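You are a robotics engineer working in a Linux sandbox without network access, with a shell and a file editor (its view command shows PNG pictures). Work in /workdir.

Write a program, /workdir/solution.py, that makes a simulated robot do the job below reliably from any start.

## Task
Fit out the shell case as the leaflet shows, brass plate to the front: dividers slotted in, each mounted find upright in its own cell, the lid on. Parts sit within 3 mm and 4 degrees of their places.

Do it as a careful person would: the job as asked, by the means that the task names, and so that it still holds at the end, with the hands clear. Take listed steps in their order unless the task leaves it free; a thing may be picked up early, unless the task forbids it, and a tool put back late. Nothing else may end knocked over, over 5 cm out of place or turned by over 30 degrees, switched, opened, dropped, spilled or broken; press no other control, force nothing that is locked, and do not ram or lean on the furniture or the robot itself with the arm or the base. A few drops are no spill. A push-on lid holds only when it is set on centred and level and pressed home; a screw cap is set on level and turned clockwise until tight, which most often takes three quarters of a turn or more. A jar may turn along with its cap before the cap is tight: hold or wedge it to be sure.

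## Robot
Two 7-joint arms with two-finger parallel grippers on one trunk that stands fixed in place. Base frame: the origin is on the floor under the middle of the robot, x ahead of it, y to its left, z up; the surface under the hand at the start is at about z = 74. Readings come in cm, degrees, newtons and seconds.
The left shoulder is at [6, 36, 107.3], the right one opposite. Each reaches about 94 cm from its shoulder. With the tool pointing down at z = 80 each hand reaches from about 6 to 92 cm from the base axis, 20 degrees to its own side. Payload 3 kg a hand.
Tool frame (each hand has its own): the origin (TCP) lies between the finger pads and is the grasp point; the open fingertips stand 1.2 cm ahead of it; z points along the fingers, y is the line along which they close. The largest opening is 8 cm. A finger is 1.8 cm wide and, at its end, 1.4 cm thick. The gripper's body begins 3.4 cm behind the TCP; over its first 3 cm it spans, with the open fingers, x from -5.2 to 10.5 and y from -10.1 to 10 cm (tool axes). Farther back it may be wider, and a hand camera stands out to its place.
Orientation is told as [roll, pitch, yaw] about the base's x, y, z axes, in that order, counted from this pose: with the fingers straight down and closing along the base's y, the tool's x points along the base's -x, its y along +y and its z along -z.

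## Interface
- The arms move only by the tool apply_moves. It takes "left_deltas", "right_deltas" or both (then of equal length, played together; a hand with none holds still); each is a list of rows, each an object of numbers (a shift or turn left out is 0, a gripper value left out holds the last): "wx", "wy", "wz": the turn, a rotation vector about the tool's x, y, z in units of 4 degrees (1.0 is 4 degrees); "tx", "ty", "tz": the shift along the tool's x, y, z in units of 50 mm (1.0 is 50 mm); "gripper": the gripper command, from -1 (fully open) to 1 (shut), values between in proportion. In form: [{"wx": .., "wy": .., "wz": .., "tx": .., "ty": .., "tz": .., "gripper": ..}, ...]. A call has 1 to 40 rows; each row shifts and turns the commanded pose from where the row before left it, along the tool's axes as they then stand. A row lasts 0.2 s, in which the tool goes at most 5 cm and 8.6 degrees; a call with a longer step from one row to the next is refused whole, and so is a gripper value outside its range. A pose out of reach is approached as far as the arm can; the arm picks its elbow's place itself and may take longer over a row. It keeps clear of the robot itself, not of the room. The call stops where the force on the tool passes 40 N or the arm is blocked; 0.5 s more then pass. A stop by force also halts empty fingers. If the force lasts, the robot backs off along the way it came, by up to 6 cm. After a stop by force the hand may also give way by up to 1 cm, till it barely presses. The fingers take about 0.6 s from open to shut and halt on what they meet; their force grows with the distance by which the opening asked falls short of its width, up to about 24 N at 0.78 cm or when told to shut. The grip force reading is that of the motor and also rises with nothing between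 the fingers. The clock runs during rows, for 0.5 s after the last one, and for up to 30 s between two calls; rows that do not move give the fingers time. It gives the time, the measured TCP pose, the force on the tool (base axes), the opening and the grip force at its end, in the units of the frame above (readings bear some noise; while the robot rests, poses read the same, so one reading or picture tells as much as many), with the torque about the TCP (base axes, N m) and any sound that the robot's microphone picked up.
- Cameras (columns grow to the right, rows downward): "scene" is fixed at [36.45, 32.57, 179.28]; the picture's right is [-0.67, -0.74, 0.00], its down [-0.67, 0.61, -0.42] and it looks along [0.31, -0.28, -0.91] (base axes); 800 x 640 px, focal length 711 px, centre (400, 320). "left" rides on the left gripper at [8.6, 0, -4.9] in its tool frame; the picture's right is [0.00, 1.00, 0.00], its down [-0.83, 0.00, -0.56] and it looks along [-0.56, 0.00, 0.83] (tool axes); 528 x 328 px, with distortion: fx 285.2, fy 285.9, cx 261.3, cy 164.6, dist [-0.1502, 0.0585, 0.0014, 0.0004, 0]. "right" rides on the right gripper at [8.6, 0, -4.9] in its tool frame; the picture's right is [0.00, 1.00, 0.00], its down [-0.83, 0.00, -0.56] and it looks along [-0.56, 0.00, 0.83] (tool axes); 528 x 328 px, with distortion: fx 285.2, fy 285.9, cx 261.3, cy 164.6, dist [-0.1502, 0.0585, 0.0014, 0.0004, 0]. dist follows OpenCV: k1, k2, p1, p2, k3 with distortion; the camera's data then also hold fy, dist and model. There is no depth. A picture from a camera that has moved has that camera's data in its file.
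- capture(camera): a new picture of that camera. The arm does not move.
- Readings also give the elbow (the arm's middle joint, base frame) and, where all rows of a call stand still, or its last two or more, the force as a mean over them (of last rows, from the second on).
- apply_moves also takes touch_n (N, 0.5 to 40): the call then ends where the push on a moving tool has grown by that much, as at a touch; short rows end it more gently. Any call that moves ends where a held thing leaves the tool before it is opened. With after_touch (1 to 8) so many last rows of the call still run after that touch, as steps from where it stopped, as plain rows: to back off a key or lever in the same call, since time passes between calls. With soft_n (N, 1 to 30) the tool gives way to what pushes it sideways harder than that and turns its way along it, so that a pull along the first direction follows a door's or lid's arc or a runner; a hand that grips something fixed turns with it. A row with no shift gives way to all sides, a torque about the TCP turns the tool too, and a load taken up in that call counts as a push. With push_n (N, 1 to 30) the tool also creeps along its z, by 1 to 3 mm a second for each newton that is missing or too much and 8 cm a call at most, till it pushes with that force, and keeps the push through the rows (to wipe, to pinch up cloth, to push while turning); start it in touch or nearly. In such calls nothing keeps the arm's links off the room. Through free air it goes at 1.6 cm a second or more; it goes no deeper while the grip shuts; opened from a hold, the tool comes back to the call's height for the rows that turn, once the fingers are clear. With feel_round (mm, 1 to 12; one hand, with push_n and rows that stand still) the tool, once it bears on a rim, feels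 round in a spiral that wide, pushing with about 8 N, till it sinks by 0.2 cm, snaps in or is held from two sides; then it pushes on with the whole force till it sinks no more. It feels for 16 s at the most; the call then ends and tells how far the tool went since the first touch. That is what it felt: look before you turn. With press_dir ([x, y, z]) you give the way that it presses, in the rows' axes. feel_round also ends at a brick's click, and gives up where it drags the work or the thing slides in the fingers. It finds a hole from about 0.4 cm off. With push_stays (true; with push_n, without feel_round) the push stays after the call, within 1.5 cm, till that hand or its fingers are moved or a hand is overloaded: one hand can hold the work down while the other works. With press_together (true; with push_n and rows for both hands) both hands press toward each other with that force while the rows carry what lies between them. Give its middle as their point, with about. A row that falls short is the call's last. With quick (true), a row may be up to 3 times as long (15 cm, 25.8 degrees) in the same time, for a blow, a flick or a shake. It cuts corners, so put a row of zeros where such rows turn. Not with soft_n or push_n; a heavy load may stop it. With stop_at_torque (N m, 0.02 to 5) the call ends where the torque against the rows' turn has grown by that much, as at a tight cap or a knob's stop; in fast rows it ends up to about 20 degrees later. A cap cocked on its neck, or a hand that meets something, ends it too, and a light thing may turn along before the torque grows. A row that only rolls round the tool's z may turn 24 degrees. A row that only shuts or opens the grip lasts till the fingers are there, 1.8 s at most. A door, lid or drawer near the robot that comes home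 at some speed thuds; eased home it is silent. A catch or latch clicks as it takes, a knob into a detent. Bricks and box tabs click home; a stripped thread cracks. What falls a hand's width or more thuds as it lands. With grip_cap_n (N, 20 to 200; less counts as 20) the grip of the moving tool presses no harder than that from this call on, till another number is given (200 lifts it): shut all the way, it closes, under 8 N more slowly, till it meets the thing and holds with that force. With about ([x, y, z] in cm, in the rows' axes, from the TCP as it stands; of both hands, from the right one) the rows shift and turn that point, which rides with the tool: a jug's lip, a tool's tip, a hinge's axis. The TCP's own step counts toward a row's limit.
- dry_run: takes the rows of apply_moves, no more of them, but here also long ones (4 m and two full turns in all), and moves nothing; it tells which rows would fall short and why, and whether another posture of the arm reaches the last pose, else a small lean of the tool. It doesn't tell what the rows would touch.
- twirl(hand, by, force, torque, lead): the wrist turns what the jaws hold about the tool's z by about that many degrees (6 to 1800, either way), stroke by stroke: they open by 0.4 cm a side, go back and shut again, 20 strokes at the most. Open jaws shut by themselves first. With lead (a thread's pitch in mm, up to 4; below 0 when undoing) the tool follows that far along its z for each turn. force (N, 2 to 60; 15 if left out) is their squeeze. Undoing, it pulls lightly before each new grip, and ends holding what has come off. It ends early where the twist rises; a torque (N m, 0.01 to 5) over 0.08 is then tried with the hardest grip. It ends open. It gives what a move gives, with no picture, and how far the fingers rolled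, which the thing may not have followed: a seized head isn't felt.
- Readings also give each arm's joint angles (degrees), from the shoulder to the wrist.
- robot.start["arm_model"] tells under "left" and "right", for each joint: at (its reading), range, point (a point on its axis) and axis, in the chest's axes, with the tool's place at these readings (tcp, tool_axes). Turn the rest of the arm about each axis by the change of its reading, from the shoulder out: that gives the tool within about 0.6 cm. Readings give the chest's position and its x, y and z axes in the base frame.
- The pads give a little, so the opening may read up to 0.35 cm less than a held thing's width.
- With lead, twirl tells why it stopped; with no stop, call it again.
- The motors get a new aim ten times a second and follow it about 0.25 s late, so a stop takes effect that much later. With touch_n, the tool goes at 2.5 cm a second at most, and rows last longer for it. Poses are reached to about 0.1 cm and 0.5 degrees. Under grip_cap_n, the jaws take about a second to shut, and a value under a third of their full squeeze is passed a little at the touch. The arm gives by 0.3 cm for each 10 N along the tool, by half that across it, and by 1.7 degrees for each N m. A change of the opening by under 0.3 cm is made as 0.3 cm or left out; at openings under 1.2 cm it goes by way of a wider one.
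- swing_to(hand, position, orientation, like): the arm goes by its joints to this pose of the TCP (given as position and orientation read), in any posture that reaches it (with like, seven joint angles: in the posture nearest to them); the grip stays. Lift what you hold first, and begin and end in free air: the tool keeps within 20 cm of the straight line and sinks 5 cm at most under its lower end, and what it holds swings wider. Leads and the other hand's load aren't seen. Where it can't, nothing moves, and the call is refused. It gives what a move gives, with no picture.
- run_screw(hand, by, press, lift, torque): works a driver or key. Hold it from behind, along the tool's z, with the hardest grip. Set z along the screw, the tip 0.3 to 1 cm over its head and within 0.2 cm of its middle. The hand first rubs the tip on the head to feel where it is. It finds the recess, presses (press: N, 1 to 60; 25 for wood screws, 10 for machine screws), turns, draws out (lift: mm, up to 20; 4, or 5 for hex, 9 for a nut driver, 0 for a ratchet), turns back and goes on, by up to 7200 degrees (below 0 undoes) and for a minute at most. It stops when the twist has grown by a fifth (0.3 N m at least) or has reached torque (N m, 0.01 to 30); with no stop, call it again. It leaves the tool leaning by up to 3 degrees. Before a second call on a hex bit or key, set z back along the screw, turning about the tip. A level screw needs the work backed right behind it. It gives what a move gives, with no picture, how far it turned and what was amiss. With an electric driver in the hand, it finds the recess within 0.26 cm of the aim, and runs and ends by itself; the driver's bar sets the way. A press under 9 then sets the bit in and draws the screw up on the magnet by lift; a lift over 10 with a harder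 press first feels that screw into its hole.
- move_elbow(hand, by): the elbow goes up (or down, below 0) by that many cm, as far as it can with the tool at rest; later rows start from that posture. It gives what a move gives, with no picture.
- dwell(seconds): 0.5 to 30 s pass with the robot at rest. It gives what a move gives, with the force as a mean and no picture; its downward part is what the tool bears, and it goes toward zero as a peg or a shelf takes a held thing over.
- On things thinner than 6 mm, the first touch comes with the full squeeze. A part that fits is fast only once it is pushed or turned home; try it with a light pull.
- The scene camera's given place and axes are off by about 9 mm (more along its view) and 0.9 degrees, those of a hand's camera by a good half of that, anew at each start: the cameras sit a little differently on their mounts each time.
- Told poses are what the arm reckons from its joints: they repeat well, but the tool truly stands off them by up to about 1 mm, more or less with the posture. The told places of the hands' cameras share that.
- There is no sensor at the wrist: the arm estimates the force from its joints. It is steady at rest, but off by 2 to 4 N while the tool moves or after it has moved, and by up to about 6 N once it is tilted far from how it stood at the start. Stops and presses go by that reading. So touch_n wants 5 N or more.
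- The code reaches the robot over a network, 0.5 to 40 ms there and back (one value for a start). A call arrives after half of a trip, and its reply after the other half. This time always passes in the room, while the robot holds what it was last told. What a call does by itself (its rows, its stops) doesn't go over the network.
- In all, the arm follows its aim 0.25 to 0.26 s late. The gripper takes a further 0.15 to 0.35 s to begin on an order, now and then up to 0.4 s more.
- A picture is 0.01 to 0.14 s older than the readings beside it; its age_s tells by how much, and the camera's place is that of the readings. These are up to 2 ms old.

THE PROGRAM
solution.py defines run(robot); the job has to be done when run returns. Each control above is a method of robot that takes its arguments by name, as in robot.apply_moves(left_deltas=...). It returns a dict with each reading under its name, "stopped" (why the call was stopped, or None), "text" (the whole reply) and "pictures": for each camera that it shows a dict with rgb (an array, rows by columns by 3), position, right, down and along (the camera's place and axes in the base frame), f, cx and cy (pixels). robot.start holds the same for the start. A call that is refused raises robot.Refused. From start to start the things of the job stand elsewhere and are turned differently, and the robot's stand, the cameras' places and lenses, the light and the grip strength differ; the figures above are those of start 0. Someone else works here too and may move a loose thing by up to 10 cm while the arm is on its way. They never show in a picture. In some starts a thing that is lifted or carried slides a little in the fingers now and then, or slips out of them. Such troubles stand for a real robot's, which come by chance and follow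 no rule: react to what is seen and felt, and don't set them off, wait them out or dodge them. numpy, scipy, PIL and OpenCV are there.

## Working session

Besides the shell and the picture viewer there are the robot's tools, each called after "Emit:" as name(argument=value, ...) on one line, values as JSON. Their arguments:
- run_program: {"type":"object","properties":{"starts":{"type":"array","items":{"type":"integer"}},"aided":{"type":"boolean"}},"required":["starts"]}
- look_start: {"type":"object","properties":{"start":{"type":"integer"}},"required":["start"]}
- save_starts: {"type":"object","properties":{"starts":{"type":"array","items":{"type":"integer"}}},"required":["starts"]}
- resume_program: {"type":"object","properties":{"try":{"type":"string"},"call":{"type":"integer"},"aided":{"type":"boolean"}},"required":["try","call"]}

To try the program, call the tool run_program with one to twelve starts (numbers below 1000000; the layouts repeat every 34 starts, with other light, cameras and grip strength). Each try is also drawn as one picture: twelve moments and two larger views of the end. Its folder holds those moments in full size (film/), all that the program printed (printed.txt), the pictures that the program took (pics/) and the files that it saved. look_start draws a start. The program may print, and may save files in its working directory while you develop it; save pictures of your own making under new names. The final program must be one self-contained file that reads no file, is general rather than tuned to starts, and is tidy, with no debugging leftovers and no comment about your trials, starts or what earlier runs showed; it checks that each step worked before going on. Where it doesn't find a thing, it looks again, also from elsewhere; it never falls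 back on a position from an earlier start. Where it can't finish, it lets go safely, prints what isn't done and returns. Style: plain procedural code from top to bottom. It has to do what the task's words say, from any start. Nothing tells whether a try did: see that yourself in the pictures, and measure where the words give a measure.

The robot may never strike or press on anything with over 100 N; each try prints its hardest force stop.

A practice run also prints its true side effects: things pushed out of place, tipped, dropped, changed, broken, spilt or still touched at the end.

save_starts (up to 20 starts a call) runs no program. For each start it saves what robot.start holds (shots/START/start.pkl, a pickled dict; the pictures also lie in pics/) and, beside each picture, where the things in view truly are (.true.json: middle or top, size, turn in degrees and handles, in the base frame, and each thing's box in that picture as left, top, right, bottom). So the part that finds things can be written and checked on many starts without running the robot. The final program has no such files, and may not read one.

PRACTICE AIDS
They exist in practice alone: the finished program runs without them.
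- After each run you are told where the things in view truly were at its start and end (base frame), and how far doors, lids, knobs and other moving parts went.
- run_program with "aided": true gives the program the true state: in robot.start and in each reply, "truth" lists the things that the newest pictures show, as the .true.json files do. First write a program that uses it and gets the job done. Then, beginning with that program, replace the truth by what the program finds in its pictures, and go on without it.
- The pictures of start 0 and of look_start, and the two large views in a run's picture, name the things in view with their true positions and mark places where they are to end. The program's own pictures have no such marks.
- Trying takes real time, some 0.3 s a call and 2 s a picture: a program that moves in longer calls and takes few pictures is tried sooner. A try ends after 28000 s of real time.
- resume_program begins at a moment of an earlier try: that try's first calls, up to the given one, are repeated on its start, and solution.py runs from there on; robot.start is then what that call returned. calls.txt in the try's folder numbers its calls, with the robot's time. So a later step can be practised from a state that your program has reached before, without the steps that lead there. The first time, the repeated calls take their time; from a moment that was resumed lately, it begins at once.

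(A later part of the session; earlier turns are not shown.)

```bash
cd /workdir; cat src/f_survey.py src/g_looks.py
```

```text
# ---------------------------------------------------------------- searching the table

WORK_MIDDLE, WORK_HALF = (70.0, 0.0), (30.0, 66.0)


def table_map(view, height, grain):
    """The work area at this height as seen from above: points, colours, and what is in sight."""
    points = plane_points(flat_pose((*WORK_MIDDLE, height)), WORK_HALF, grain)
    return (points, *top_view(view, points))


def is_teal(colours):
    red, green, blue = np.moveaxis(tints(colours), -1, 0)
    return (blue - red > 0.05) & (green - red > 0.05) & (np.abs(blue - green) < 0.09)


def pattern_scores(values, grain, half, patterns, yaws):
    """For each point of a map, how well it matches all patterns of (x, y) at best, and at which yaw."""
    local = plane_points(np.eye(4), (half, half), grain)
    best, best_yaw = np.full(values.shape, -np.inf), np.zeros(values.shape)
    for yaw in yaws:
        x, y, _ = np.moveaxis(local @ turned(UP * yaw), -1, 0)
        score = np.min([cv2.filter2D(values.astype(np.float32), -1, pattern.astype(np.float32),
                                     borderType=cv2.BORDER_CONSTANT) for pattern in patterns(x, y)], 0)
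        best_yaw[score > best], best = yaw, np.maximum(score, best)
    return best, best_yaw


def evenly(mask):
    return mask / mask.sum()


def peaks(scores, points, least, spacing, count):
    """Indices of the highest scores that lie apart from each other."""
    scores, found = scores.copy(), []
    while len(found) < count and scores.max() > least:
        found.append(np.unravel_index(scores.argmax(), scores.shape))
        scores[np.linalg.norm(points - points[found[-1]], axis=-1) < spacing] = -np.inf
    return found


def frame_pattern(x, y):
    beyond = np.maximum(np.abs(x) - CASE_HALF[0], np.abs(y) - CASE_HALF[1])
    return [evenly((beyond < 0.2) & (beyond > -1.8)) - evenly((beyond < -4) | ((beyond > 1.5) & (beyond < 2.5)))]


def spot_frames(view):
    """Rough poses of the teal frames in a view, under "case" and "lid"; the lid has a knob."""
    points, colours, seen = table_map(view, TABLE + 2.3, 0.4)
    scores, yaws = pattern_scores(is_teal(colours) & seen, 0.4, 19, frame_pattern, range(-90, 90, 3))
    frames = {}
    for index in peaks(scores, points, 0.45, 15, 2):
        pose = flat_pose((*points[index][:2], TABLE), yaws[index])
        tint = tints(top_view(view, plane_points(at_height(pose, TABLE + 4), (2.4, 2.4), 0.15))[0])
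        brass = (tint[..., 2] < 0.75 * np.median(tint[..., 2])) & (tint[..., 1] > 0.65 * tint[..., 0])
        frames.setdefault("lid" if brass.mean() > 0.02 else "case", pose)
    return frames


def spot_finds(view):
    """Rough poses of the finds that a view shows, by name."""
    points, colours, seen = table_map(view, TABLE + 2.2, 0.2)
    plain = seen & ~is_teal(colours)
    if plain.sum() < 100:
        return {}
    value = colours.max(-1)
    level = np.percentile(value[plain], 60)
    dark = np.clip((0.57 - value / level) / 0.15, 0, 1) * plain
    radius = np.linalg.norm(plane_points(np.eye(4), (3.2, 3.2), 0.2), axis=-1)

    def mean(values, inner, outer):
        return cv2.filter2D(values.astype(np.float32), -1, evenly((radius >= inner) & (radius < outer)))

    shell = mean(colours * (1.02 - dark)[..., None], 0, 1) / mean(1.02 - dark, 0, 1)[..., None]
    looks = np.dstack([tints(shell), shell.max(-1) / level, mean(dark, 1.1, 2.1), mean(dark, 2.6, 3.1)])
    misses = [(looks - FIND_LOOKS[name]) / LOOKS_SPREAD / (1.7 if "glass" in name else 1) for name in FINDS]
    likeness = np.dstack([-np.minimum(miss ** 2, LOOKS_MOST).sum(-1) for miss in misses])
    likeness[mean(seen, 0, 1.7) < 0.95] = -99
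    likeness[likeness < likeness.max(-1, keepdims=True) - 3] = -99
    found = {}
    for name, scores in zip(FINDS, np.moveaxis(likeness, -1, 0)):
        for index in peaks(scores, points, -13, 3, 3):
            pose = flat_pose((*points[index][:2], TABLE + BOARD_THICK))
            width = pixels_for(view, pose, 1.2)
            pose, share, _ = fit_outline([view], pose, round_outline(name), (0, 0, 0, 1, 1, 0),
                                         (width, width / 2, width / 4 + 2), slack=width / (3 if "scallop" in name else 6))
            score = scores[np.linalg.norm((points - pose[:3, 3])[..., :2], axis=-1) < 0.35].max(initial=-99)
            view.setdefault("dbg", []).append((name, pose, share, score, 0)); view["looks"] = looks, points
            if share + score / 50 > 0.55:
                found[name] = pose
                break
    return found


def pixels_for(view, pose, length):
    return length * view["focal"][0] / np.linalg.norm(pose[:3, 3] - view["pose"][:3, 3])


def divider_patterns(kind):
    def patterns(x, y):
        beyond = np.abs(y) - DIVIDER_LENGTH[kind] / 2
        line, ends = (np.abs(x) < 0.35) & (beyond < 0), (np.abs(x) < 0.35) & (np.abs(beyond - 1.2) < 0.9)
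        return [evenly(line) - 0.7 * evenly((beyond < 0) & (np.abs(x - side) < 0.3)) - 0.3 * evenly(ends)
                for side in (-2.4, 2.4)]
    return patterns


def spot_dividers(view, kind):
    """Poses of the dividers of a kind that stand upright in their holders, the nearest first."""
    points, colours, seen = table_map(view, TABLE + 2.4, 0.25)
    grey = np.where(seen, np.clip((0.125 - warmth(colours)) / 0.04, 0, 1) * (warmth(colours) > 0) - 0.5, 0)
    matches = {each: pattern_scores(grey, 0.25, 14, divider_patterns(each), np.arange(-90, 90, 2.0))
               for each in DIVIDER_LENGTH}
    scores, yaws = matches[kind]
    best = np.max([match[0] for match in matches.values()], 0)
    tried, found = [], []
    for index in peaks(best, points, 0.75, 3.5, 14):
        pose = flat_pose((*points[index][:2], TABLE + BOARD_THICK), yaws[index])
        if any(abs((inverse(other) @ pose)[0, 3]) < 2.5 and apart(other, pose)[0] < 15 for other in tried):
            continue
        tried.append(pose)
        width = pixels_for(view, pose, 1.2)
        pose, share, _ = fit_outline([view], pose, divider_outline(kind), (0, 0, 2, 1, 1, 0), (width, width / 2, 3, 2))
        if scores[index] == best[index] and share > 0.6 and beyond_edge(world["case"], CASE_HALF, pose[:3, 3]) > 0:
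            found.append(pose)
    return sorted(found, key=lambda pose: pose[0, 3])


# ---------------------------------------------------------------- looking for things

def look_from(hand, pose):
    """A view from a pose, with empty fingers opened out of its way."""
    travel(hand, pose)
    if world["holding"] != hand and reading(hand, "finger_gap") < MAX_GAP - 0.3:
        set_gap(hand, MAX_GAP)
    return look(hand)


def look_from_afar(hand, point, distance, yaw=0.0, lean=12.0):
    """A view of a point, from as far over it as the arm reaches."""
    pose = looking_at(point, distance, yaw, lean)
    back = unit((SHOULDER[hand] - pose[:3, 3]) * (1, 1, 0))
    for _ in range(60):
        if spare_reach(hand, pose) > 1.5:
            break
        pose = shifted(pose, 0.7 * back)
    return look_from(hand, pose)


def look_from_above(hand, point):
    """A close view straight down on a point."""
    poses = [tool_pose((*point[:2], TABLE + 15), yaw, 22) @ pose_of(-CAMERA_PLACE) for yaw in range(-180, 180, 15)]
    yaw = tool_angles(hand, world["aim"][hand])[1]
    return look_from(hand, min(poses, key=lambda pose: abs(tool_angles(hand, pose)[1] - yaw)
                               + 1000 * max(0, 2 - spare_reach(hand, pose))))


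def seek(what, hand, point, spot, distance=34.0):
    """Looks at a point, then round it, then all over the table, till spot(view) finds something."""
    near = [(hand, point + offset) for offset in ((0, 0, 0), (-6, 7, 0), (4, -7, 0))]
    far = sorted((np.array([x, y, TABLE]) for x in (60, 80) for y in (-48, -24, -1, 24, 48)),
                 key=lambda place: np.linalg.norm(place - point))
    for camera, place in near + [(nearer_hand(place), place) for place in far]:
        found = spot(look_from_afar(camera, place, distance))
        if found is not None:
            return found
    raise Trouble(f"{what} is nowhere to be seen")


def case_in(view):
    """The case's pose, if the view shows it well."""
    outline = shut_case_outline if world["shut"] else case_outline
    view["screens"] = seated_dividers()
    fits = [fit_outline([view], world["case"], outline, ON_TABLE, (20, 12, 6, 3, 2))]
    if fits[0][1] < 0.7:
        fits += [fit_outline([view], flat_pose(rough[:3, 3], wrapped(yaw_of(rough), 180)), outline, ON_TABLE, (20, 12, 6, 3, 2))
                 for what, rough in spot_frames(view).items() if what == "case" or world["shut"]]
    pose, share, doubt = max(fits, key=lambda fit: fit[1])
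    return pose if share > 0.5 and doubt.max() < 0.15 else None


def see_case(hand):
    world["case"] = seek("the case", hand, world["case"][:3, 3] + (-1, 0, 2), case_in, 28)


def check_case(view, outline=case_outline):
    """Brings the case's pose up to date from a close view; tells whether it is about where it was."""
    view["screens"] = view.get("screens", []) + seated_dividers()
    pose, share, _ = fit_outline([view], world["case"], outline, (0, 0, 0.2, 0.1, 0.1, 0), (10, 5, 3, 2))
    print("   check_case", view["n"], ps(inverse(world["case"]) @ pose), round(share, 2))
    if share < 0.5 or apart(pose, world["case"])[0] > 0.4:
        return False
    world["case"] = pose
    return True


def lid_in(view, otherwise=None):
    """The lid's pose, if the view shows it well."""
    rough = spot_frames(view).get("lid")
    if rough is None:
        return otherwise
    on_case = beyond_edge(world["case"], CASE_HALF, rough[:3, 3]) < 0
    pose = shifted(rough, UP * (CASE_HEIGHT - LID_LIP / 2 if on_case else BOARD_THICK))
    pose = fit_outline([view], pose, lid_outline, ON_TABLE, (20, 12, 6))[0]
    pose, share, doubt = fit_outline([view], pose, lid_outline, (0.7, 0.7, 1, 1, 1, 0.3), (6, 3, 2))
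    return pose if share > 0.55 and doubt[3:].max() < 0.15 else otherwise


def slot_pose(slot):
    _, place, yaw = slot
    return world["case"] @ flat_pose((*place, CASE_FLOOR), yaw)


def divider_box(kind, pose):
    return (nudged(pose, (0, 0, 0, 0, 0, DIVIDER_HEIGHT / 2)),
            (DIVIDER_THICK / 2, DIVIDER_LENGTH[kind] / 2, DIVIDER_HEIGHT / 2))


def seated_dividers():
    return [divider_box(slot[0], slot_pose(slot)) for slot in world["slotted"]]


def calibrate(hand):
    """Finds how the hand's camera truly sits and how it tints colours, from views of the empty case."""
    turn = -SIDE[hand] * 90
    for _ in range(3):
        rough = seek("the case", hand, world["case"][:3, 3], lambda view: spot_frames(view).get("case"))
        views = [look_from_afar(hand, rough[:3, 3] + (x, y, 2), distance, yaw, lean) for x, y, distance, yaw, lean in
                 ((-3, 0, 25, 0, 12), (1, 0, 21, 0, -18), (-5, 0, 16, turn / 3, 0),
                  (0, -turn / 30, 25, turn, 10), (0, 0, 21, turn * 1.4, -15))]
        spread = (0.6, 0.6, 0.6, 0.5, 0.5, 0.5)
        case = fit_outline(views[:1], rough, case_outline, ON_TABLE, (30, 20, 12, 6))[0]
        case = fit_outline(views, case, case_outline, ON_TABLE, (14, 8, 4), spread)[0]
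        world["case"], share, _ = fit_outline(views, case, empty_case_outline, ON_TABLE, (2, 1.5), spread)
        print("calibrate", hand, round(share, 2), world["mount"][hand], ps(world["case"]))
        if share > 0.75:
            colours, seen = top_view(views[0], plane_points(shifted(world["case"], UP * CASE_FLOOR), (6, 7), 0.3))
            gains = FELT / np.median(colours[seen], 0)
            world["gains"][hand] = np.float32(gains / gains.mean())
            return
        world["mount"][hand] = np.zeros(6)
    raise Trouble("the case cannot be made out")


def beside_case(hand):
    """The middle of the stretch of table on the hand's side of the case."""
    return world["case"][:3, 3] + (0, SIDE[hand] * (CASE_HALF[1] + BOARD_HALF[1] + 4), 0)


def note_finds(view):
    """Notes the loose finds that a view shows, and gives them."""
    seen = {name: pose for name, pose in spot_finds(view).items() if name not in world["placed"]}
    world["finds"].update(seen)
    return seen


def survey(hand):
    """Notes the board on the hand's side of the case, and the loose finds that show round it."""
    def board_in(view):
        note_finds(view)
        world["lid"] = lid_in(view, world["lid"])
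        guesses = [world["boards"][hand]] if hand in world["boards"] else []
        for kind in DIVIDER_LENGTH:
            pair = [pose for pose in spot_dividers(view, kind) if SIDE[hand] * (pose - world["case"])[1, 3] > 0]
            if len(pair) == 2 and world["stock"].setdefault(kind, hand) == hand:
                guesses = [at_height(nudged(pair[0], (0, 0, 0, -HOLDERS_AHEAD[0], 0, 0)), TABLE)]
        for guess in guesses:
            pose, share, _ = fit_outline([view], guess, board_outline, (0, 0, 0.3, 0.3, 0.3, 0), (8, 4, 2))
            print("   board", view["n"], ps(guess), ps(pose), round(share, 2))
            if share > 0.3:
                return pose
        return None

    middle = world["boards"][hand][:3, 3] if hand in world["boards"] else beside_case(hand)
    world["boards"][hand] = seek(f"the {hand} board", hand, middle + (-4, 0, 0), board_in, 40)


def hand_points(gap):
    """Points on the outside of the fingers, the gripper's body and its camera, in tool axes."""
    finger = [(x, side * (gap / 2 + y), z) for side in (-1, 1) for x in (-0.9, 0, 0.9)
              for y, z in ((0, 1.2), (0.7, 1.2), (1.4, 1.2), (1.4, -0.6), (1.95, -1.5), (2.5, -2.4))]
    body = [(x, y, -3.4) for x in (-2, 2) for y in range(-10, 11, 2)]
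    return np.array(finger + body + [(x, y, -4.6) for x in (-5.2, 7.2, 9, 11) for y in (-2.2, 0, 2.2)])


def room_round(tool, gap, but):
    """How far the open hand at this pose stays from the table's things, but for the one it takes."""
    points = carried(tool, hand_points(gap))
    bodies = [(np.linalg.norm((points - pose[:3, 3])[:, :2], axis=1) - 2.05, TABLE + 3.4)
              for name, pose in world["finds"].items() if name != but]
    bodies += [(beyond_edge(world["case"], CASE_HALF, points), TABLE + CASE_HEIGHT),
               (beyond_edge(world["lid"], CASE_HALF, points), world["lid"][2, 3] + LID_TOP)]
    bodies += [(beyond_edge(nudged(board, (0, 0, 0, ahead, 0, 0)), HOLDER_HALF, points), TABLE + 3.4)
               for board in world["boards"].values() for ahead in HOLDERS_AHEAD if but not in DIVIDER_LENGTH]
    over_boards = min(np.maximum(beyond_edge(board, BOARD_HALF, points), points[:, 2] - TABLE - BOARD_THICK).min()
                      for board in world["boards"].values())
    if over_boards < 0.1 or points[:, 2].min() < TABLE + 0.1:
        return -1.0
    return min(np.maximum(level, points[:, 2] - top).min() for level, top in bodies)


# ---------------------------------------------------------------- sliding things

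def shove(hand, face, distance, gap=7.0):
    """Slides a thing along the face's x axis with open fingers, their tips at the face's middle."""
    way = np.sign(distance)
    for lean in np.arange(0, -17, -1.0):
        start = face @ tool_pose((-1.7 * way, 0, 0), 0, lean) @ pose_of((0, 0, -FINGERTIP))
        end = shifted(start, (distance + 0.8 * way) * face[:3, 0])
        if min(spare_reach(hand, pose) for pose in (start, end)) > 0.7:
            break
    set_gap(hand, gap)
    if travel(hand, at_height(start, CLEAR - 2)) and move(hand, start, step=0.5, touch_n=TOUCH):
        move(hand, end, step=0.4, touch_n=25)
        st(hand, "shoved")
        move(hand, shifted(world["aim"][hand], -0.8 * way * face[:3, 0]), step=0.4)
    rise(hand, CLEAR)


def slide_case(distance):
    """Slides the case by its front wall: away from the robot, or toward it below 0."""
    hand = nearer_hand(world["case"][:3, 3])
    wall = CASE_HALF[0] if distance > 0 else CASE_INSIDE[0]
    for _ in range(3):
        see_case(hand)
        before = world["case"][0, 3]
        shove(hand, nudged(world["case"], (0, 0, 0, -wall, 0, CASE_HEIGHT - 1.5 - (distance > 0))), distance)
        see_case(hand)
        gone = world["case"][0, 3] - before
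        world["drawn"]["case"] -= gone
        print("case slid", ps(world["case"]), world["drawn"])
        if abs(distance) - abs(gone) < 1:
            return
        distance -= gone


def slide_board(hand, distance):
    """Pulls a board nearer by its front divider, or pushes it back by its front edge."""
    survey(hand)
    before = world["boards"][hand]
    if distance < 0:
        shove(hand, nudged(before, (0, 0, 0, HOLDERS_AHEAD[0] + DIVIDER_THICK / 2, 0, BOARD_THICK + 1.3)), distance, 5.0)
    else:
        shove(hand, nudged(before, (0, 0, 0, -BOARD_HALF[0], 0, 0.25)), distance)
    world["boards"][hand] = nudged(before, (0, 0, 0, distance, 0, 0))
    survey(hand)
    world["drawn"][hand] += before[0, 3] - world["boards"][hand][0, 3]
    print("board slid", hand, ps(before), ps(world["boards"][hand]), world["drawn"])
```

```bash
cd /workdir; cat src/h_dividers.py src/i_finds.py
```

```text
# ---------------------------------------------------------------- the dividers

def half_turned(pose, turn):
    return pose @ flat_pose((0, 0, 0), turn)


def ways_into_slot(slot, pose):
    """Hands, grips and turns that take a divider from a pose to a slot, the best first."""
    kind = slot[0]
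    ways = []
    for hand, flip, height, turn in product(SIDE, (0, 180), DIVIDER_GRIPS, (0, 180)):
        hold = tool_pose((0, END_AHEAD - DIVIDER_LENGTH[kind] / 2, height), 90)
        pick, place = half_turned(pose, flip) @ hold, half_turned(slot_pose(slot), turn) @ hold
        spare = min(spare_reach(hand, pick), spare_reach(hand, place))
        if spare > 0.6:
            swing = abs(tool_angles(hand, pick)[1] - tool_angles(hand, place)[1])
            merit = min(room_round(pick, DIVIDER_GAP, kind), 0.3) - height / 10 - swing / 5000 + min(spare, 2) / 50
            ways.append((merit, hand, half_turned(pose, flip), hold, turn))
    return sorted(ways, key=lambda way: -way[0])


def draw_board_near(kind):
    """Pulls a board nearer till a hand reaches its far divider from straight above."""
    hand = world["stock"][kind]
    slot = next(slot for slot in reversed(SLOTS) if slot[0] == kind)
    for _ in range(3):
        for distance in np.arange(0, MOST_PULL, 0.5):
            if ways_into_slot(slot, nudged(world["boards"][hand], (0, 0, 0, HOLDERS_AHEAD[1] + 0.2 - distance, 0, BOARD_THICK))):
                break
        if distance == 0:
            return
        slide_board(hand, -distance - 0.6)


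def locate_divider(kind):
    hand = world["stock"][kind]
    holders = carried(world["boards"][hand], (HOLDERS_AHEAD[0], 0, 2))

    def nearest(view):
        note_finds(view)
        world["lid"] = lid_in(view, world["lid"])
        return next(iter(spot_dividers(view, kind)), None)

    return seek(f"a {kind} divider", hand, holders + (-2, 0, 0), nearest, 30)


def take_divider(hand, kind, pose, hold):
    """Grips a divider and lifts it from its holders; tells whether it is in the hand."""
    set_gap(hand, DIVIDER_GAP)
    travel(hand, pose @ pose_of((0, -2, 4.5)) @ hold)
    view = look(hand)
    seen = fit_outline([view], pose, divider_outline(kind), (0, 0, 0.5, 0.3, 0.3, 0), (12, 6))[0]
    seen, share, _ = fit_outline([view], seen, end_outline(kind, ANY_CHANGE), (0, 0, 0.5, 0.3, 0.3, 0), (4, 2))
    print("   hover", view["n"], ps(inverse(pose) @ seen), round(share, 2), _)
    if share < 0.5 or apart(seen, pose)[0] > 0.7:
        return False
    if move(hand, seen @ pose_of(UP * 2.5) @ hold, seen @ hold, step=0.5, touch_n=TOUCH):
        settle(hand, seen @ hold)
        gap = set_gap(hand, 0); st(hand, "gripped")
        if 0.2 < gap < 0.6:
            return rise(hand, seen[2, 3] + hold[2, 3] + 1.5, step=0.3) and rise(hand, DIVIDER_CARRY)
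        set_gap(hand, DIVIDER_GAP)
    rise(hand, CLEAR)
    return False


def hover_over_case(hand, goal, height, screens):
    """Carries a part to the pose that goal() gives, and looks whether the case still stands there."""
    for _ in range(3):
        travel(hand, at_height(goal(), height), height, step=3)
        view = look(hand)
        view["screens"] = screens(view["tool"])
        if check_case(view):
            return
        see_case(hand)
    raise Trouble("the case cannot be made out")


def gauge_divider(hand, slot, turn, hold):
    """Stands the held divider on top of a wall, which levels it; gives the tool's pose on it."""
    kind, place, yaw = slot

    def on_wall():
        tops = [world["case"] @ flat_pose((*side * np.sign(place) * np.add(CASE_HALF, CASE_INSIDE) / 2, CASE_HEIGHT), yaw + turn)
                for side in (-1, 1)]
        return max(tops, key=lambda top: spare_reach(hand, top @ hold)) @ hold

    hover_over_case(hand, on_wall, DIVIDER_CARRY, lambda tool: [divider_box(kind, tool @ inverse(hold))])
    move(hand, shifted(on_wall(), -0.8 * UP), step=0.3, touch_n=TOUCH)
    view = look(hand)
    rests = view["tool"] @ inverse(hold); print("   on wall", ps(inverse(on_wall() @ inverse(hold)) @ rests), world["reply"]["stopped"] is not None)
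    rests = flat_pose((*rests[:2, 3], TABLE + CASE_HEIGHT), yaw_of(rests))
    held, share, _ = fit_outline([view], rests, end_outline(kind, MORE_TEAL), (0, 0, 0.5, 0.15, 0.5, 0), (30, 10, 3, 2))
    print("   held", view["n"], ps(inverse(rests) @ held), round(share, 2), _)
    rise(hand, view["tool"][2, 3] + 0.8, step=0.4)
    return inverse(held) @ view["tool"]


def lower_divider(hand, slot, turn, hold):
    """Lets one end into its slot, then the other, and slides the divider down; tells whether it is home."""
    def stage(height, back=0.0, slant=0.0):
        """The tool with the divider raised, drawn back from the wall at its -y end, and its other end lifted."""
        end = pose_of((0, -DIVIDER_LENGTH[slot[0]] / 2, 0))
        return half_turned(slot_pose(slot), turn) @ end @ pose_of((0, back, height), turned((slant, 0, 0))) @ inverse(end) @ hold

    above, inside = CASE_DEPTH + 0.5, CASE_DEPTH - 0.55
    hover_over_case(hand, lambda: stage(above, 0.15, 3), stage(above, 0.15, 3)[2, 3],
                    lambda tool: [divider_box(slot[0], tool @ inverse(hold))])
    settle(hand, stage(above, 0.15, 3), 0.035)
    for goal in (stage(inside, 0.15, 3), stage(inside, -0.04, 3), stage(inside, -0.04)):
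        ok = creep(hand, goal)
        if ok: settle(hand, goal, 0.035, 2)
        print("   step", ps(hold @ inverse(stage(0)) @ tool_now(hand) @ inverse(hold)), reading(hand, "wrist_force"), ok)
        if not ok:
            return False
    creep(hand, stage(-0.2))
    print("   step", ps(hold @ inverse(stage(0)) @ tool_now(hand) @ inverse(hold)), reading(hand, "wrist_force"))
    return (tool_now(hand) - stage(0))[2, 3] < 0.25


def slot_divider(slot):
    kind = slot[0]
    for _ in range(4):
        ways = ways_into_slot(slot, locate_divider(kind))
        if not ways:
            raise Trouble(f"a {kind} divider is out of reach")
        merit, hand, pose, hold, turn = ways[0]
        print("divider", slot, hand, "merit %.2f" % merit, ps(pose), hold[2, 3], turn)
        if not take_divider(hand, kind, pose, hold):
            continue
        for _ in range(4):
            hold = gauge_divider(hand, slot, turn, hold)
            if lower_divider(hand, slot, turn, hold):
                set_gap(hand, DIVIDER_GAP)
                rise(hand, CLEAR, step=0.5)
                world["slotted"].append(slot)
                see_case(hand); print("RESULT divider", ps(world["case"])); pt(kind)
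                return
            look(hand); pt(kind)
            rise(hand, DIVIDER_CARRY, step=0.3)
        break
    raise Trouble(f"a {kind} divider does not go into its slots")

# ---------------------------------------------------------------- the finds

def cell_pose(name):
    row, column = divmod(FINDS.index(name), 3)
    return nudged(world["case"], (0, 0, 0, (1 - row) * CELL_PITCH[0], (1 - column) * CELL_PITCH[1], CASE_FLOOR))


def nearest_board(point):
    return min(world["boards"].values(), key=lambda board: beyond_edge(board, BOARD_HALF, point))


def off_board(pose):
    return beyond_edge(nearest_board(pose[:3, 3]), BOARD_HALF, pose[:3, 3])


def resting(pose):
    """How a find lies at this place: on a board, on the table, or leaning on a board's edge."""
    point, board = pose[:3, 3], nearest_board(pose[:3, 3])
    over = off_board(pose)
    if beyond_edge(world["case"], CASE_INSIDE, point) < 0:
        return flat_pose((*point[:2], TABLE + CASE_FLOOR), yaw_of(pose))
    if over < 0 or over > MOUNT_RADIUS:
        return flat_pose((*point[:2], TABLE + BOARD_THICK * (over < 0)), yaw_of(pose))
    downhill = unit(np.array([beyond_edge(board, BOARD_HALF, point + 0.01 * axis) - over for axis in np.eye(3)]))
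    slope = np.arctan(BOARD_THICK / (over + 0.95 * MOUNT_RADIUS))
    return pose_of((*point[:2], TABLE + MOUNT_RADIUS * np.sin(slope)),
                   turned(np.degrees(slope) * np.cross(UP, downhill)) @ turned(UP * yaw_of(pose)))


def measure_find(view, name, pose):
    """A find's pose from a view from above, if it is there."""
    for _ in range(2):
        pose, share = fit_find(view, name, resting(pose))
    print("   measure", name, view["n"], ps(pose), round(share, 2), "off %.1f" % off_board(pose))
    return resting(pose) if share > 0.55 else None


def locate_find(name):
    """Looks at a loose find from above, seeking it first if need be; notes its neighbours too."""
    for _ in range(4):
        if name not in world["finds"]:
            world["finds"][name] = seek(f"the {name}", "right", beside_case("right"),
                                        lambda view: note_finds(view).get(name))
        rough = world["finds"].pop(name)
        view = look_from_above(nearer_hand(rough[:3, 3]), rough[:3, 3])
        if name in note_finds(view) and apart(world["finds"][name], rough)[0] < 1.5:
            pose = measure_find(view, name, world["finds"].pop(name))
            if pose is not None:
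                world["finds"][name] = pose
                return pose
    raise Trouble(f"the {name} cannot be made out")


def find_hold(yaw):
    return tool_pose(UP * FIND_GRIP, yaw)


def ways_into_cell(name, pose):
    """Hands and grips that take a find from a pose straight to its cell, each with its merit."""
    turns = range(0, 360, 72) if name in FIVEFOLD else (0,)
    ways = []
    for hand, turn, yaw in product(SIDE, turns, CELL_YAWS):
        start = nudged(pose, (0, 0, turn, 0, 0, 0))
        pick, place = start @ find_hold(yaw), cell_pose(name) @ find_hold(yaw)
        if min(spare_reach(hand, pick), spare_reach(hand, place)) > 0.7:
            swing = abs(tool_angles(hand, pick)[1] - tool_angles(hand, place)[1])
            ways.append((min(room_round(pick, FIND_GAP, name), 0.8) - swing / 1000, hand, start, find_hold(yaw)))
    return sorted(ways, key=lambda way: -way[0])


def way_to_free_spot(name, pose):
    """A hand, a grip and a clear spot on a board from which a find can go on to its cell."""
    grips = [(min(room_round(pose @ find_hold(yaw), FIND_GAP, name), 0.8), hand, find_hold(yaw))
             for hand in SIDE for yaw in range(0, 360, 10) if spare_reach(hand, pose @ find_hold(yaw)) > 0.7]
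    if not grips:
        raise Trouble(f"the {name} is out of reach")
    _, hand, hold = max(grips, key=lambda grip: grip[0] + 0.02 * (grip[1] == nearer_hand(pose[:3, 3])))
    placers = [each for each in SIDE if any(spare_reach(each, cell_pose(name) @ find_hold(yaw)) > 0.7 for yaw in CELL_YAWS)]
    others = np.array([other[:3, 3] for each, other in world["finds"].items() if each != name] + [(0, 0, 0)])
    board = nearest_board(pose[:3, 3])
    spots = []
    for point in plane_points(nudged(board, (0, 0, 0, -5, 0, BOARD_THICK)), (9.5, 10.5), 0.5).reshape(-1, 3):
        free = min(np.linalg.norm((others - point)[:, :2], axis=1).min(), beyond_edge(world["case"], CASE_HALF, point) + 1.3)
        onward = any(spare_reach(each, tool_pose(point + UP * FIND_GRIP, bearing(each, point))) > 1.5 for each in placers)
        spots.append((min(free, 6.6) + 1.2 * onward - 0.01 * np.linalg.norm(point - pose[:3, 3]), point))
    for _, point in sorted(spots, key=lambda spot: -spot[0])[:200]:
        goals = [flat_pose(point, yaw_of(pose) + turn) for turn in sorted(range(-180, 180, 15), key=abs)]
        for goal in goals:
            if spare_reach(hand, goal @ hold) > 0.7 and room_round(goal @ hold, FIND_GAP, name) > 0.35:
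                return hand, hold, goal
    raise Trouble(f"there is no room to set the {name} down")


def take_find(hand, name, pose, hold):
    """Grips a find and lifts it; gives the tool's pose on it, or None if it was not where it had been."""
    set_gap(hand, FIND_GAP)
    hover = pose @ pose_of(UP * 3.0) @ hold
    travel(hand, hover)
    view = look(hand)
    seen, share, _ = fit_outline([view], pose, mount_outline, (0, 0, 0, 0.3, 0.3, 0), (14, 8, 4, 3))
    print("   hover", view["n"], ps(inverse(pose) @ seen), round(share, 2))
    if share < 0.35 or apart(seen, pose)[0] > 0.5:
        return None
    if not move(hand, seen @ pose_of(UP * 2.5) @ hold, seen @ hold, step=0.5, touch_n=TOUCH):
        st(hand, "touched")
        rise(hand, CLEAR)
        return None
    settle(hand, seen @ hold)
    gap = set_gap(hand, 0)
    st(hand, "gripped")
    if not 3.4 < gap < 4.3:
        set_gap(hand, FIND_GAP)
        rise(hand, CLEAR)
        return None
    grip = inverse(tool_now(hand)) @ seen
    grip[1, 3] = 0
    return inverse(grip) if rise(hand, FIND_CARRY) else None


def set_find_down(hand, hold, spots):
    """Sets the held find on the first of the spots where nothing lies under it."""
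    for spot in spots:
        rise(hand, FIND_CARRY)
        travel(hand, at_height(spot @ hold, FIND_CARRY), FIND_CARRY, step=3)
        move(hand, shifted(spot @ hold, -0.2 * UP), step=0.3, touch_n=TOUCH)
        st(hand, "set down")
        if (tool_now(hand) - spot @ hold)[2, 3] < 0.7:
            break
    set_gap(hand, FIND_GAP)
    rise(hand, CLEAR)
    return spot


def lower_into_cell(hand, name, hold):
    """Lets the held find down as far as the fingers fit into its cell, and lets it go."""
    hover_over_case(hand, lambda: cell_pose(name) @ hold, FIND_CARRY, lambda tool: []); pt(name)
    tips = TIPS_IN_MIDDLE if name == FINDS[4] else TIPS_AT_WALL
    goal = at_height(cell_pose(name) @ hold, TABLE + CASE_FLOOR + tips + FINGERTIP)
    above = at_height(goal, TABLE + CASE_HEIGHT + FINGERTIP + 0.2)
    move(hand, above, step=0.5, touch_n=TOUCH)
    settle(hand, above)
    ok = creep(hand, goal, step=0.4)
    settle(hand, goal, 0.04, 2)
    print("   in cell", ok, ps(hold @ inverse(goal) @ tool_now(hand) @ inverse(hold)), reading(hand, "wrist_force"), reading(hand, "finger_gap"))
    set_gap(hand, max(reading(hand, "finger_gap") + 0.2, 3.86))
    print("   opened", ps(hold @ inverse(goal) @ tool_now(hand) @ inverse(hold)), reading(hand, "wrist_force"), reading(hand, "finger_gap"))
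    rise(hand, FIND_CARRY, step=0.4)
    return True


def see_in_cell(hand, name):
    """The pose of a find in its cell, or None if it does not show there."""
    view = look_from_above(hand, cell_pose(name)[:3, 3])
    if not check_case(view):
        see_case(hand)
        view = look_from_above(hand, cell_pose(name)[:3, 3])
    pose, share = fit_find(view, name, cell_pose(name))
    print("   CELL", name, view["n"], ps(inverse(cell_pose(name)) @ pose), round(share, 2)); pt(name)
    return pose if share > 0.5 else None


def drag_find(hand, name, pose, goal):
    """Presses both fingertips on a find and drags it to a goal; going round in a loop lets it turn easily."""
    holds = [tool_pose(UP * 5.0, yaw + 90 * ("whelk" in name)) for yaw in (0, 180)]
    hold = min(holds, key=lambda hold: abs(tool_angles(hand, pose @ hold)[1]) - 100 * min(spare_reach(hand, pose @ hold), 1))
    set_gap(hand, PRESS_GAP)
    travel(hand, pose @ hold)
    settle(hand, pose @ hold)
    move(hand, shifted(pose @ hold, -2.9 * UP), step=0.2, touch_n=TOUCH)
    start = at_height(pose @ hold, tool_now(hand)[2, 3] - 0.25)
    end = at_height(goal @ hold, start[2, 3])
    way = way_between(hand, start, end, 99, abs(wrapped(yaw_of(goal) - yaw_of(pose))) / 15.5 + 1e-6)
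    loops = np.linspace(0, 4 * np.pi, len(way) + 1)[1:]
    move(hand, start, step=0.3); f0 = reading(hand, "wrist_force")
    move(hand, *[each @ pose_of((0.22 * np.sin(loop), 0, 0)) for each, loop in zip(way, loops)], rest=2)
    print("   dragged tips %.2f" % (start[2, 3] + 0.25 - 1.2 - 75.2), f0, reading(hand, "wrist_force"), ps(hold @ inverse(end) @ tool_now(hand) @ inverse(hold)))
    rise(hand, FIND_CARRY, step=0.4)


def relay_find(name, pose):
    hand, hold, goal = way_to_free_spot(name, pose)
    print("relay", name, hand, ps(goal))
    hold = take_find(hand, name, pose, hold)
    if hold is not None:
        world["finds"][name] = set_find_down(hand, hold, [goal, pose])


def tidy_finds():
    """Sets the finds that hang over a board's edge, or lie off it, flat on the board."""
    for name in FINDS:
        for _ in range(3):
            if name in world["finds"] and off_board(world["finds"][name]) < -1.2:
                break
            pose = locate_find(name)
            if off_board(pose) < -0.7:
                break
            relay_find(name, pose)


def place_find(name):
    for _ in range(6):
        pose = locate_find(name)
        ways = ways_into_cell(name, pose) if tilt_of(pose) < 1 and abs(off_board(pose)) > 0.5 else []
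        if not ways or ways[0][0] < 0.1:
            relay_find(name, pose)
            continue
        merit, hand, start, hold = ways[0]
        print("place", name, hand, "merit %.2f" % merit, "yaw %.0f" % yaw_of(hold @ pose_of((0, 0, 0), TOOL_DOWN)))
        hold = take_find(hand, name, start, hold)
        if hold is not None and lower_into_cell(hand, name, hold):
            pose = see_in_cell(hand, name)
            world["placed"].append(name)
            del world["finds"][name]
            return hand, pose
    raise Trouble(f"the {name} is not in its cell")
```

```bash
cd /workdir; cat src/j_lid.py src/dbg.py e11.py mkstate.py dv.py; head -c 600 state.py
```

```text
# ---------------------------------------------------------------- the lid

def lid_seat(turn=0):
    return world["case"] @ flat_pose((0, 0, CASE_HEIGHT - LID_LIP), turn)


def lid_frame(pose):
    """The four bars of the lid's frame, as boxes."""
    return [(pose @ pose_of(outward * (CASE_HALF[k] - LID_FRAME / 2) + UP * LID_TOP / 2),
             np.abs(outward) * LID_FRAME / 2 + along * CASE_HALF[1 - k] + UP * LID_TOP / 2) for k, outward, along in walls()]


def ways_onto_case(pose):
    """Hands, grips and turns that take the lid to the case, the best first; the camera looks from a corner."""
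    ways = []
    for hand, yaw, turn in product(SIDE, (48, -48, 132, -132), (0, 180)):
        hold = tool_pose(UP * KNOB_GRIP, yaw)
        pick, place = pose @ hold, lid_seat(turn) @ hold
        if min(spare_reach(hand, pick), spare_reach(hand, place)) > 0.7:
            yaws = [tool_angles(hand, each)[1] for each in (pick, place)]
            ways.append((abs(yaws[0] - yaws[1]) + abs(yaws[1]) / 5, hand, hold, turn))
    return sorted(ways, key=lambda way: way[0])


def take_lid(hand, pose, hold):
    """Grips the lid's knob and lifts it; tells whether it is in the hand."""
    set_gap(hand, 4)
    travel(hand, pose @ pose_of(UP * 4.5) @ hold)
    view = look(hand)
    seen, share, _ = fit_outline([view], pose, lid_outline, (0.1, 0.1, 0.5, 0.3, 0.3, 0.05), (12, 6, 3, 2))
    print("   hover", view["n"], ps(inverse(pose) @ seen), round(share, 2), _); pt("glazed")
    if share < 0.5 or apart(seen, pose)[0] > 0.7:
        return False
    if move(hand, seen @ pose_of(UP * 2.5) @ hold, seen @ hold, step=0.5, touch_n=TOUCH):
        settle(hand, seen @ hold)
        gap = set_gap(hand, 0); st(hand, "gripped")
        if 1.4 < gap < 2.1:
            return rise(hand, LID_CARRY, step=0.5)
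        set_gap(hand, 4)
    rise(hand, CLEAR)
    return False


def line_up_lid(hand, turn, hold):
    """Holds the lid just over the case and measures both through its glass; gives the tool's pose on it."""
    for _ in range(3):
        goal = shifted(lid_seat(turn), UP * (LID_LIP + 0.7)) @ hold
        travel(hand, at_height(goal, LID_CARRY), LID_CARRY, step=2)
        move(hand, goal, step=0.4, touch_n=TOUCH)
        view = look(hand)
        held, share, _ = fit_outline([view], view["tool"] @ inverse(hold), lid_outline,
                                     (0.3, 0.3, 2, 0.3, 0.3, 0.05), (24, 12, 6, 3, 2))
        print("   held", view["n"], ps(hold @ inverse(view["tool"]) @ held), round(share, 2), _); pt("glazed")
        hold = inverse(held) @ view["tool"]
        view["screens"] = lid_frame(held)
        if check_case(view, grid_outline):
            return hold
        see_case(OTHER[hand])
    return hold


def lower_lid(hand, turn, hold):
    """Presses the held lid down into the case; tells whether it went home."""
    seat = lid_seat(turn) @ hold
    above = shifted(seat, UP * (LID_LIP + 0.2))
    move(hand, above, step=0.3, touch_n=TOUCH)
    settle(hand, above, 0.035)
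    ok = creep(hand, shifted(seat, -0.3 * UP), 0.2)
    st(hand, "lid down %s %s" % (ok, ps(inverse(lid_seat(turn)) @ tool_now(hand) @ inverse(hold))))
    return (tool_now(hand) - seat)[2, 3] < 0.2


def put_lid_on():
    for _ in range(5):
        side = nearer_hand(world["lid"][:3, 3])
        world["lid"] = seek("the lid", side, world["lid"][:3, 3], lid_in, 28)
        off = inverse(lid_seat()) @ world["lid"]; print("lid at", ps(off))
        if np.abs(off[:3, 3]).max() < 0.25 and tilt_of(off) < 0.9 and abs(wrapped(yaw_of(off), 180)) < 1.5:
            world["shut"] = True
            return
        ways = ways_onto_case(world["lid"])
        if not ways:
            raise Trouble("the lid is out of reach")
        _, hand, hold, turn = ways[0]
        if take_lid(hand, world["lid"], hold):
            for _ in range(3):
                hold = line_up_lid(hand, turn, hold)
                if lower_lid(hand, turn, hold):
                    break
            set_gap(hand, 4)
            rise(hand, CLEAR + 2)
            world["lid"] = lid_seat()
    raise Trouble("the lid is not on")


# ---- development shim
import pickle as _pk, base64 as _b64, zlib as _zl
_n = [0]; _calls = [0]
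class _Counter:
    def __init__(self, robot): self._r = robot
    def __getattr__(self, k):
        f = getattr(self._r, k)
        if not callable(f) or isinstance(f, type): return f
        def g(*a, **kw):
            _calls[0] += 1
            return f(*a, **kw)
        return g
def _keep(): return {k: x for k, x in world.items() if k not in ("robot", "reply")}
def look(camera):
    r = world["robot"].capture(camera=camera)
    picture = r["pictures"][camera]
    v = view_of(picture, camera) if camera == "scene" else view_of(picture, camera, tool_now(camera), reading(camera, "finger_gap"))
    _n[0] += 1
    v["n"] = _n[0]
    world["truth"] = r.get("truth")
    _pk.dump(dict(picture=picture, camera=camera, tool=v["tool"], gap=v["gap"], world=_keep(), time=world["reply"]["time"], call=_calls[0]), open("v%03d.pkl" % _n[0], "wb"))
    return v
def mark(tag):
    print("MARK", tag, "call", _calls[0], "t=%.0f" % world["reply"]["time"])
    _pk.dump(dict(world=_keep(), call=_calls[0]), open("m_%s.pkl" % tag.replace(" ", "_"), "wb"))
np.set_printoptions(precision=2, suppress=True, linewidth=160)
def ps(T):
    t, y = tilt_and_yaw(T)
    return "[%.2f %.2f %.2f | y %.2f t %.2f %.2f]" % (*T[:3, 3], y, t[0], t[1])
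def st(h, tag=""):
    print("  ", tag, h, "t=%.0f" % world["reply"]["time"], ps(tool_now(h) @ pose_of((0, 0, 0), TOOL_DOWN)), "F", reading(h, "wrist_force"), "gap", reading(h, "finger_gap"), reading(h, "grasp_force"), (world["reply"]["stopped"] or "")[:60], [v for k, v in world["reply"].items() if "sound" in k or "heard" in k] or "")
def truths(name, src=None):
    return [t for t in (src or world.get("truth") or []) if name in t["name"]]
def pt(name):
    for t in truths(name): print("      T", t["name"], t["centre"], wrapped(t["yaw"] + 90), t["tilt"])
def begin(robot, state=None):
    world.update(robot=_Counter(robot), reply=robot.start, mount={c: np.zeros(6) for c in ("left", "right", "scene")}, gains={c: np.ones(3, np.float32) for c in ("left", "right", "scene")},
                 boards={}, finds={}, holding=None, shut=False, stock={"long":"left","short":"right"}, lid=flat_pose((0,0,0)), placed=[], slotted=[], drawn={"case": 0, "left": 0, "right": 0}, tag="")
    world["aim"] = {h: tool_now(h) for h in SIDE}
    if state:
        d = _pk.loads(_zl.decompress(_b64.b64decode(state))); world.update(d["world"]); _calls[0] = d["call"]
def run(robot):
    begin(robot, STATE)
    for name in FINDS:
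        place_find(name)
    mark("placed")
    for h in SIDE: park(h)
import sys,pickle,base64,zlib,glob
r=glob.glob('/workdir/runs/%s*'%sys.argv[1])[0]; t=sys.argv[2]
d=pickle.load(open('%s/%s.pkl'%(r,t if t[0]=='v' and t[1].isdigit() else 'm_'+t),'rb'))
d={'world':{k:v for k,v in d['world'].items() if k!='truth'},'call':d['call']}
open('/workdir/state.py','w').write('STATE = %r\n'%base64.b64encode(zlib.compress(pickle.dumps(d))).decode())
print(r.split('/')[-1],'call',d['call'])
import pickle,glob,sys,cv2,numpy as np
def ps(T):
    t, y = tilt_and_yaw(T)
    return "[%.2f %.2f %.2f | y %.2f t %.2f %.2f]" % (*T[:3, 3], y, t[0], t[1])
def lib():
    g={"ps":ps}
    for f in sorted(glob.glob('/workdir/src/[a-z]_*.py')): exec(compile(open(f).read(),f,'exec'),g)
    return g
globals().update({k:v for k,v in lib().items() if not k.startswith('__')})
np.set_printoptions(precision=2, suppress=True, linewidth=160)
def rundir(r): return glob.glob('/workdir/runs/%03d_*'%r)[0] if isinstance(r,int) else r
def getv(r,n):
    d=pickle.load(open('%s/v%03d.pkl'%(rundir(r),n),'rb'))
    world.clear(); world.update(d['world'])
    v=view_of(d['picture'],d['camera'],d['tool'],d['gap']); v['time']=d['time']; return v
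def bgr(v): return np.clip(v['image'],0,255).astype(np.uint8)[:,:,::-1].copy()
def ps(T):
    t, y = tilt_and_yaw(T)
    return "[%.2f %.2f %.2f | y %.2f t %.2f %.2f]" % (*T[:3, 3], y, t[0], t[1])
def overlay(v,items,scale=2):
    im=cv2.resize(bgr(v),None,fx=scale,fy=scale,interpolation=cv2.INTER_CUBIC)
    for pose,outline in items:
        s=find_edges(v,pose,outline,2)
        if not len(s['found']): continue
        u=project(v,carried(pose,s['points'])); m=np.abs(((u-s['pixels'])*s['normals']).sum(1))
        for p,ok in zip(u,s['found']&(m<1.2)):
            cv2.circle(im,tuple(np.round(((p+.5)*scale-.5)*8).astype(int).tolist()),10,(0,255,0) if ok else (0,0,255),-1,cv2.LINE_AA,3)
    return im
def tile(ims,cols,out='/workdir/v/a.png',labels=None):
    h=max(i.shape[0] for i in ims); w=max(i.shape[1] for i in ims)
    ims=[cv2.copyMakeBorder(i,0,h-i.shape[0],0,w-i.shape[1],0) for i in ims]
    for i,l in zip(ims,labels or []): cv2.putText(i,str(l),(4,16),0,0.55,(0,255,255),2)
    while len(ims)%cols: ims.append(np.zeros_like(ims[0]))
    cv2.imwrite(out,np.vstack([np.hstack(ims[i:i+cols]) for i in range(0,len(ims),cols)]))
if __name__=='__main__':
    r=sys.argv[1]; r=int(r) if r.isdigit() else r; sc=float(sys.argv[2]); ns=[int(a) for a in sys.argv[4:]]
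    tile([cv2.resize(bgr(getv(r,n)),None,fx=sc,fy=sc,interpolation=cv2.INTER_CUBIC if sc>1 else cv2.INTER_AREA) for n in ns],int(sys.argv[3]),labels=ns)
STATE = 'eJxrYJmqzccABrVTNHpYy/OLclKmgJm5+aV5JWAmS05qWsmUHrG80tyCSr345PyiVL3c0pySzMSiosTKKT088UWpyfl5xSVFpcklUyZP6WEFq5zSw56XAlEyeYo3Q+sUZ8akKe1TgqZoeDN6s7VOyeDsYU0pqSxIBWlhSrOY0tkBkWXuYbSZ4ufn5/UfCMCEN0PJlKROZ4OzJf+l3mZs3c95eS/biZmX7KvlljuuZjhlH/BoiTT7ne32bJN3hPou3bP/76lqr8OS2/dPAWrrYS3KTM8omZLBkcENckUGL7IbRIGmLrz/Yeblr8f3twjHl2UtLbO/Jfj67+Gl6/fX/JVdLDLt2H6zjwVVjTHH7S1TeExf9p6FmlqcnJqXisdUBhIByNTSHtb0xMy8YlCwZ7Bims0M5AgBw8oEEVYZYthCimfh+QZ7Xb5G+1SXGnuQyRlS2E0zAKr9mFVnbzK/wT5YuwGiVhG3WgaGBnsYhriYLSk/sSgFp5NZvFnaII62IOToBtU/OjbSF9/bn5lne9Aoavd+WNA8WSv+3XBWoANU3B6mDiY//ftG38cvnBzQg/Q/GEDVNQRhyKO
```

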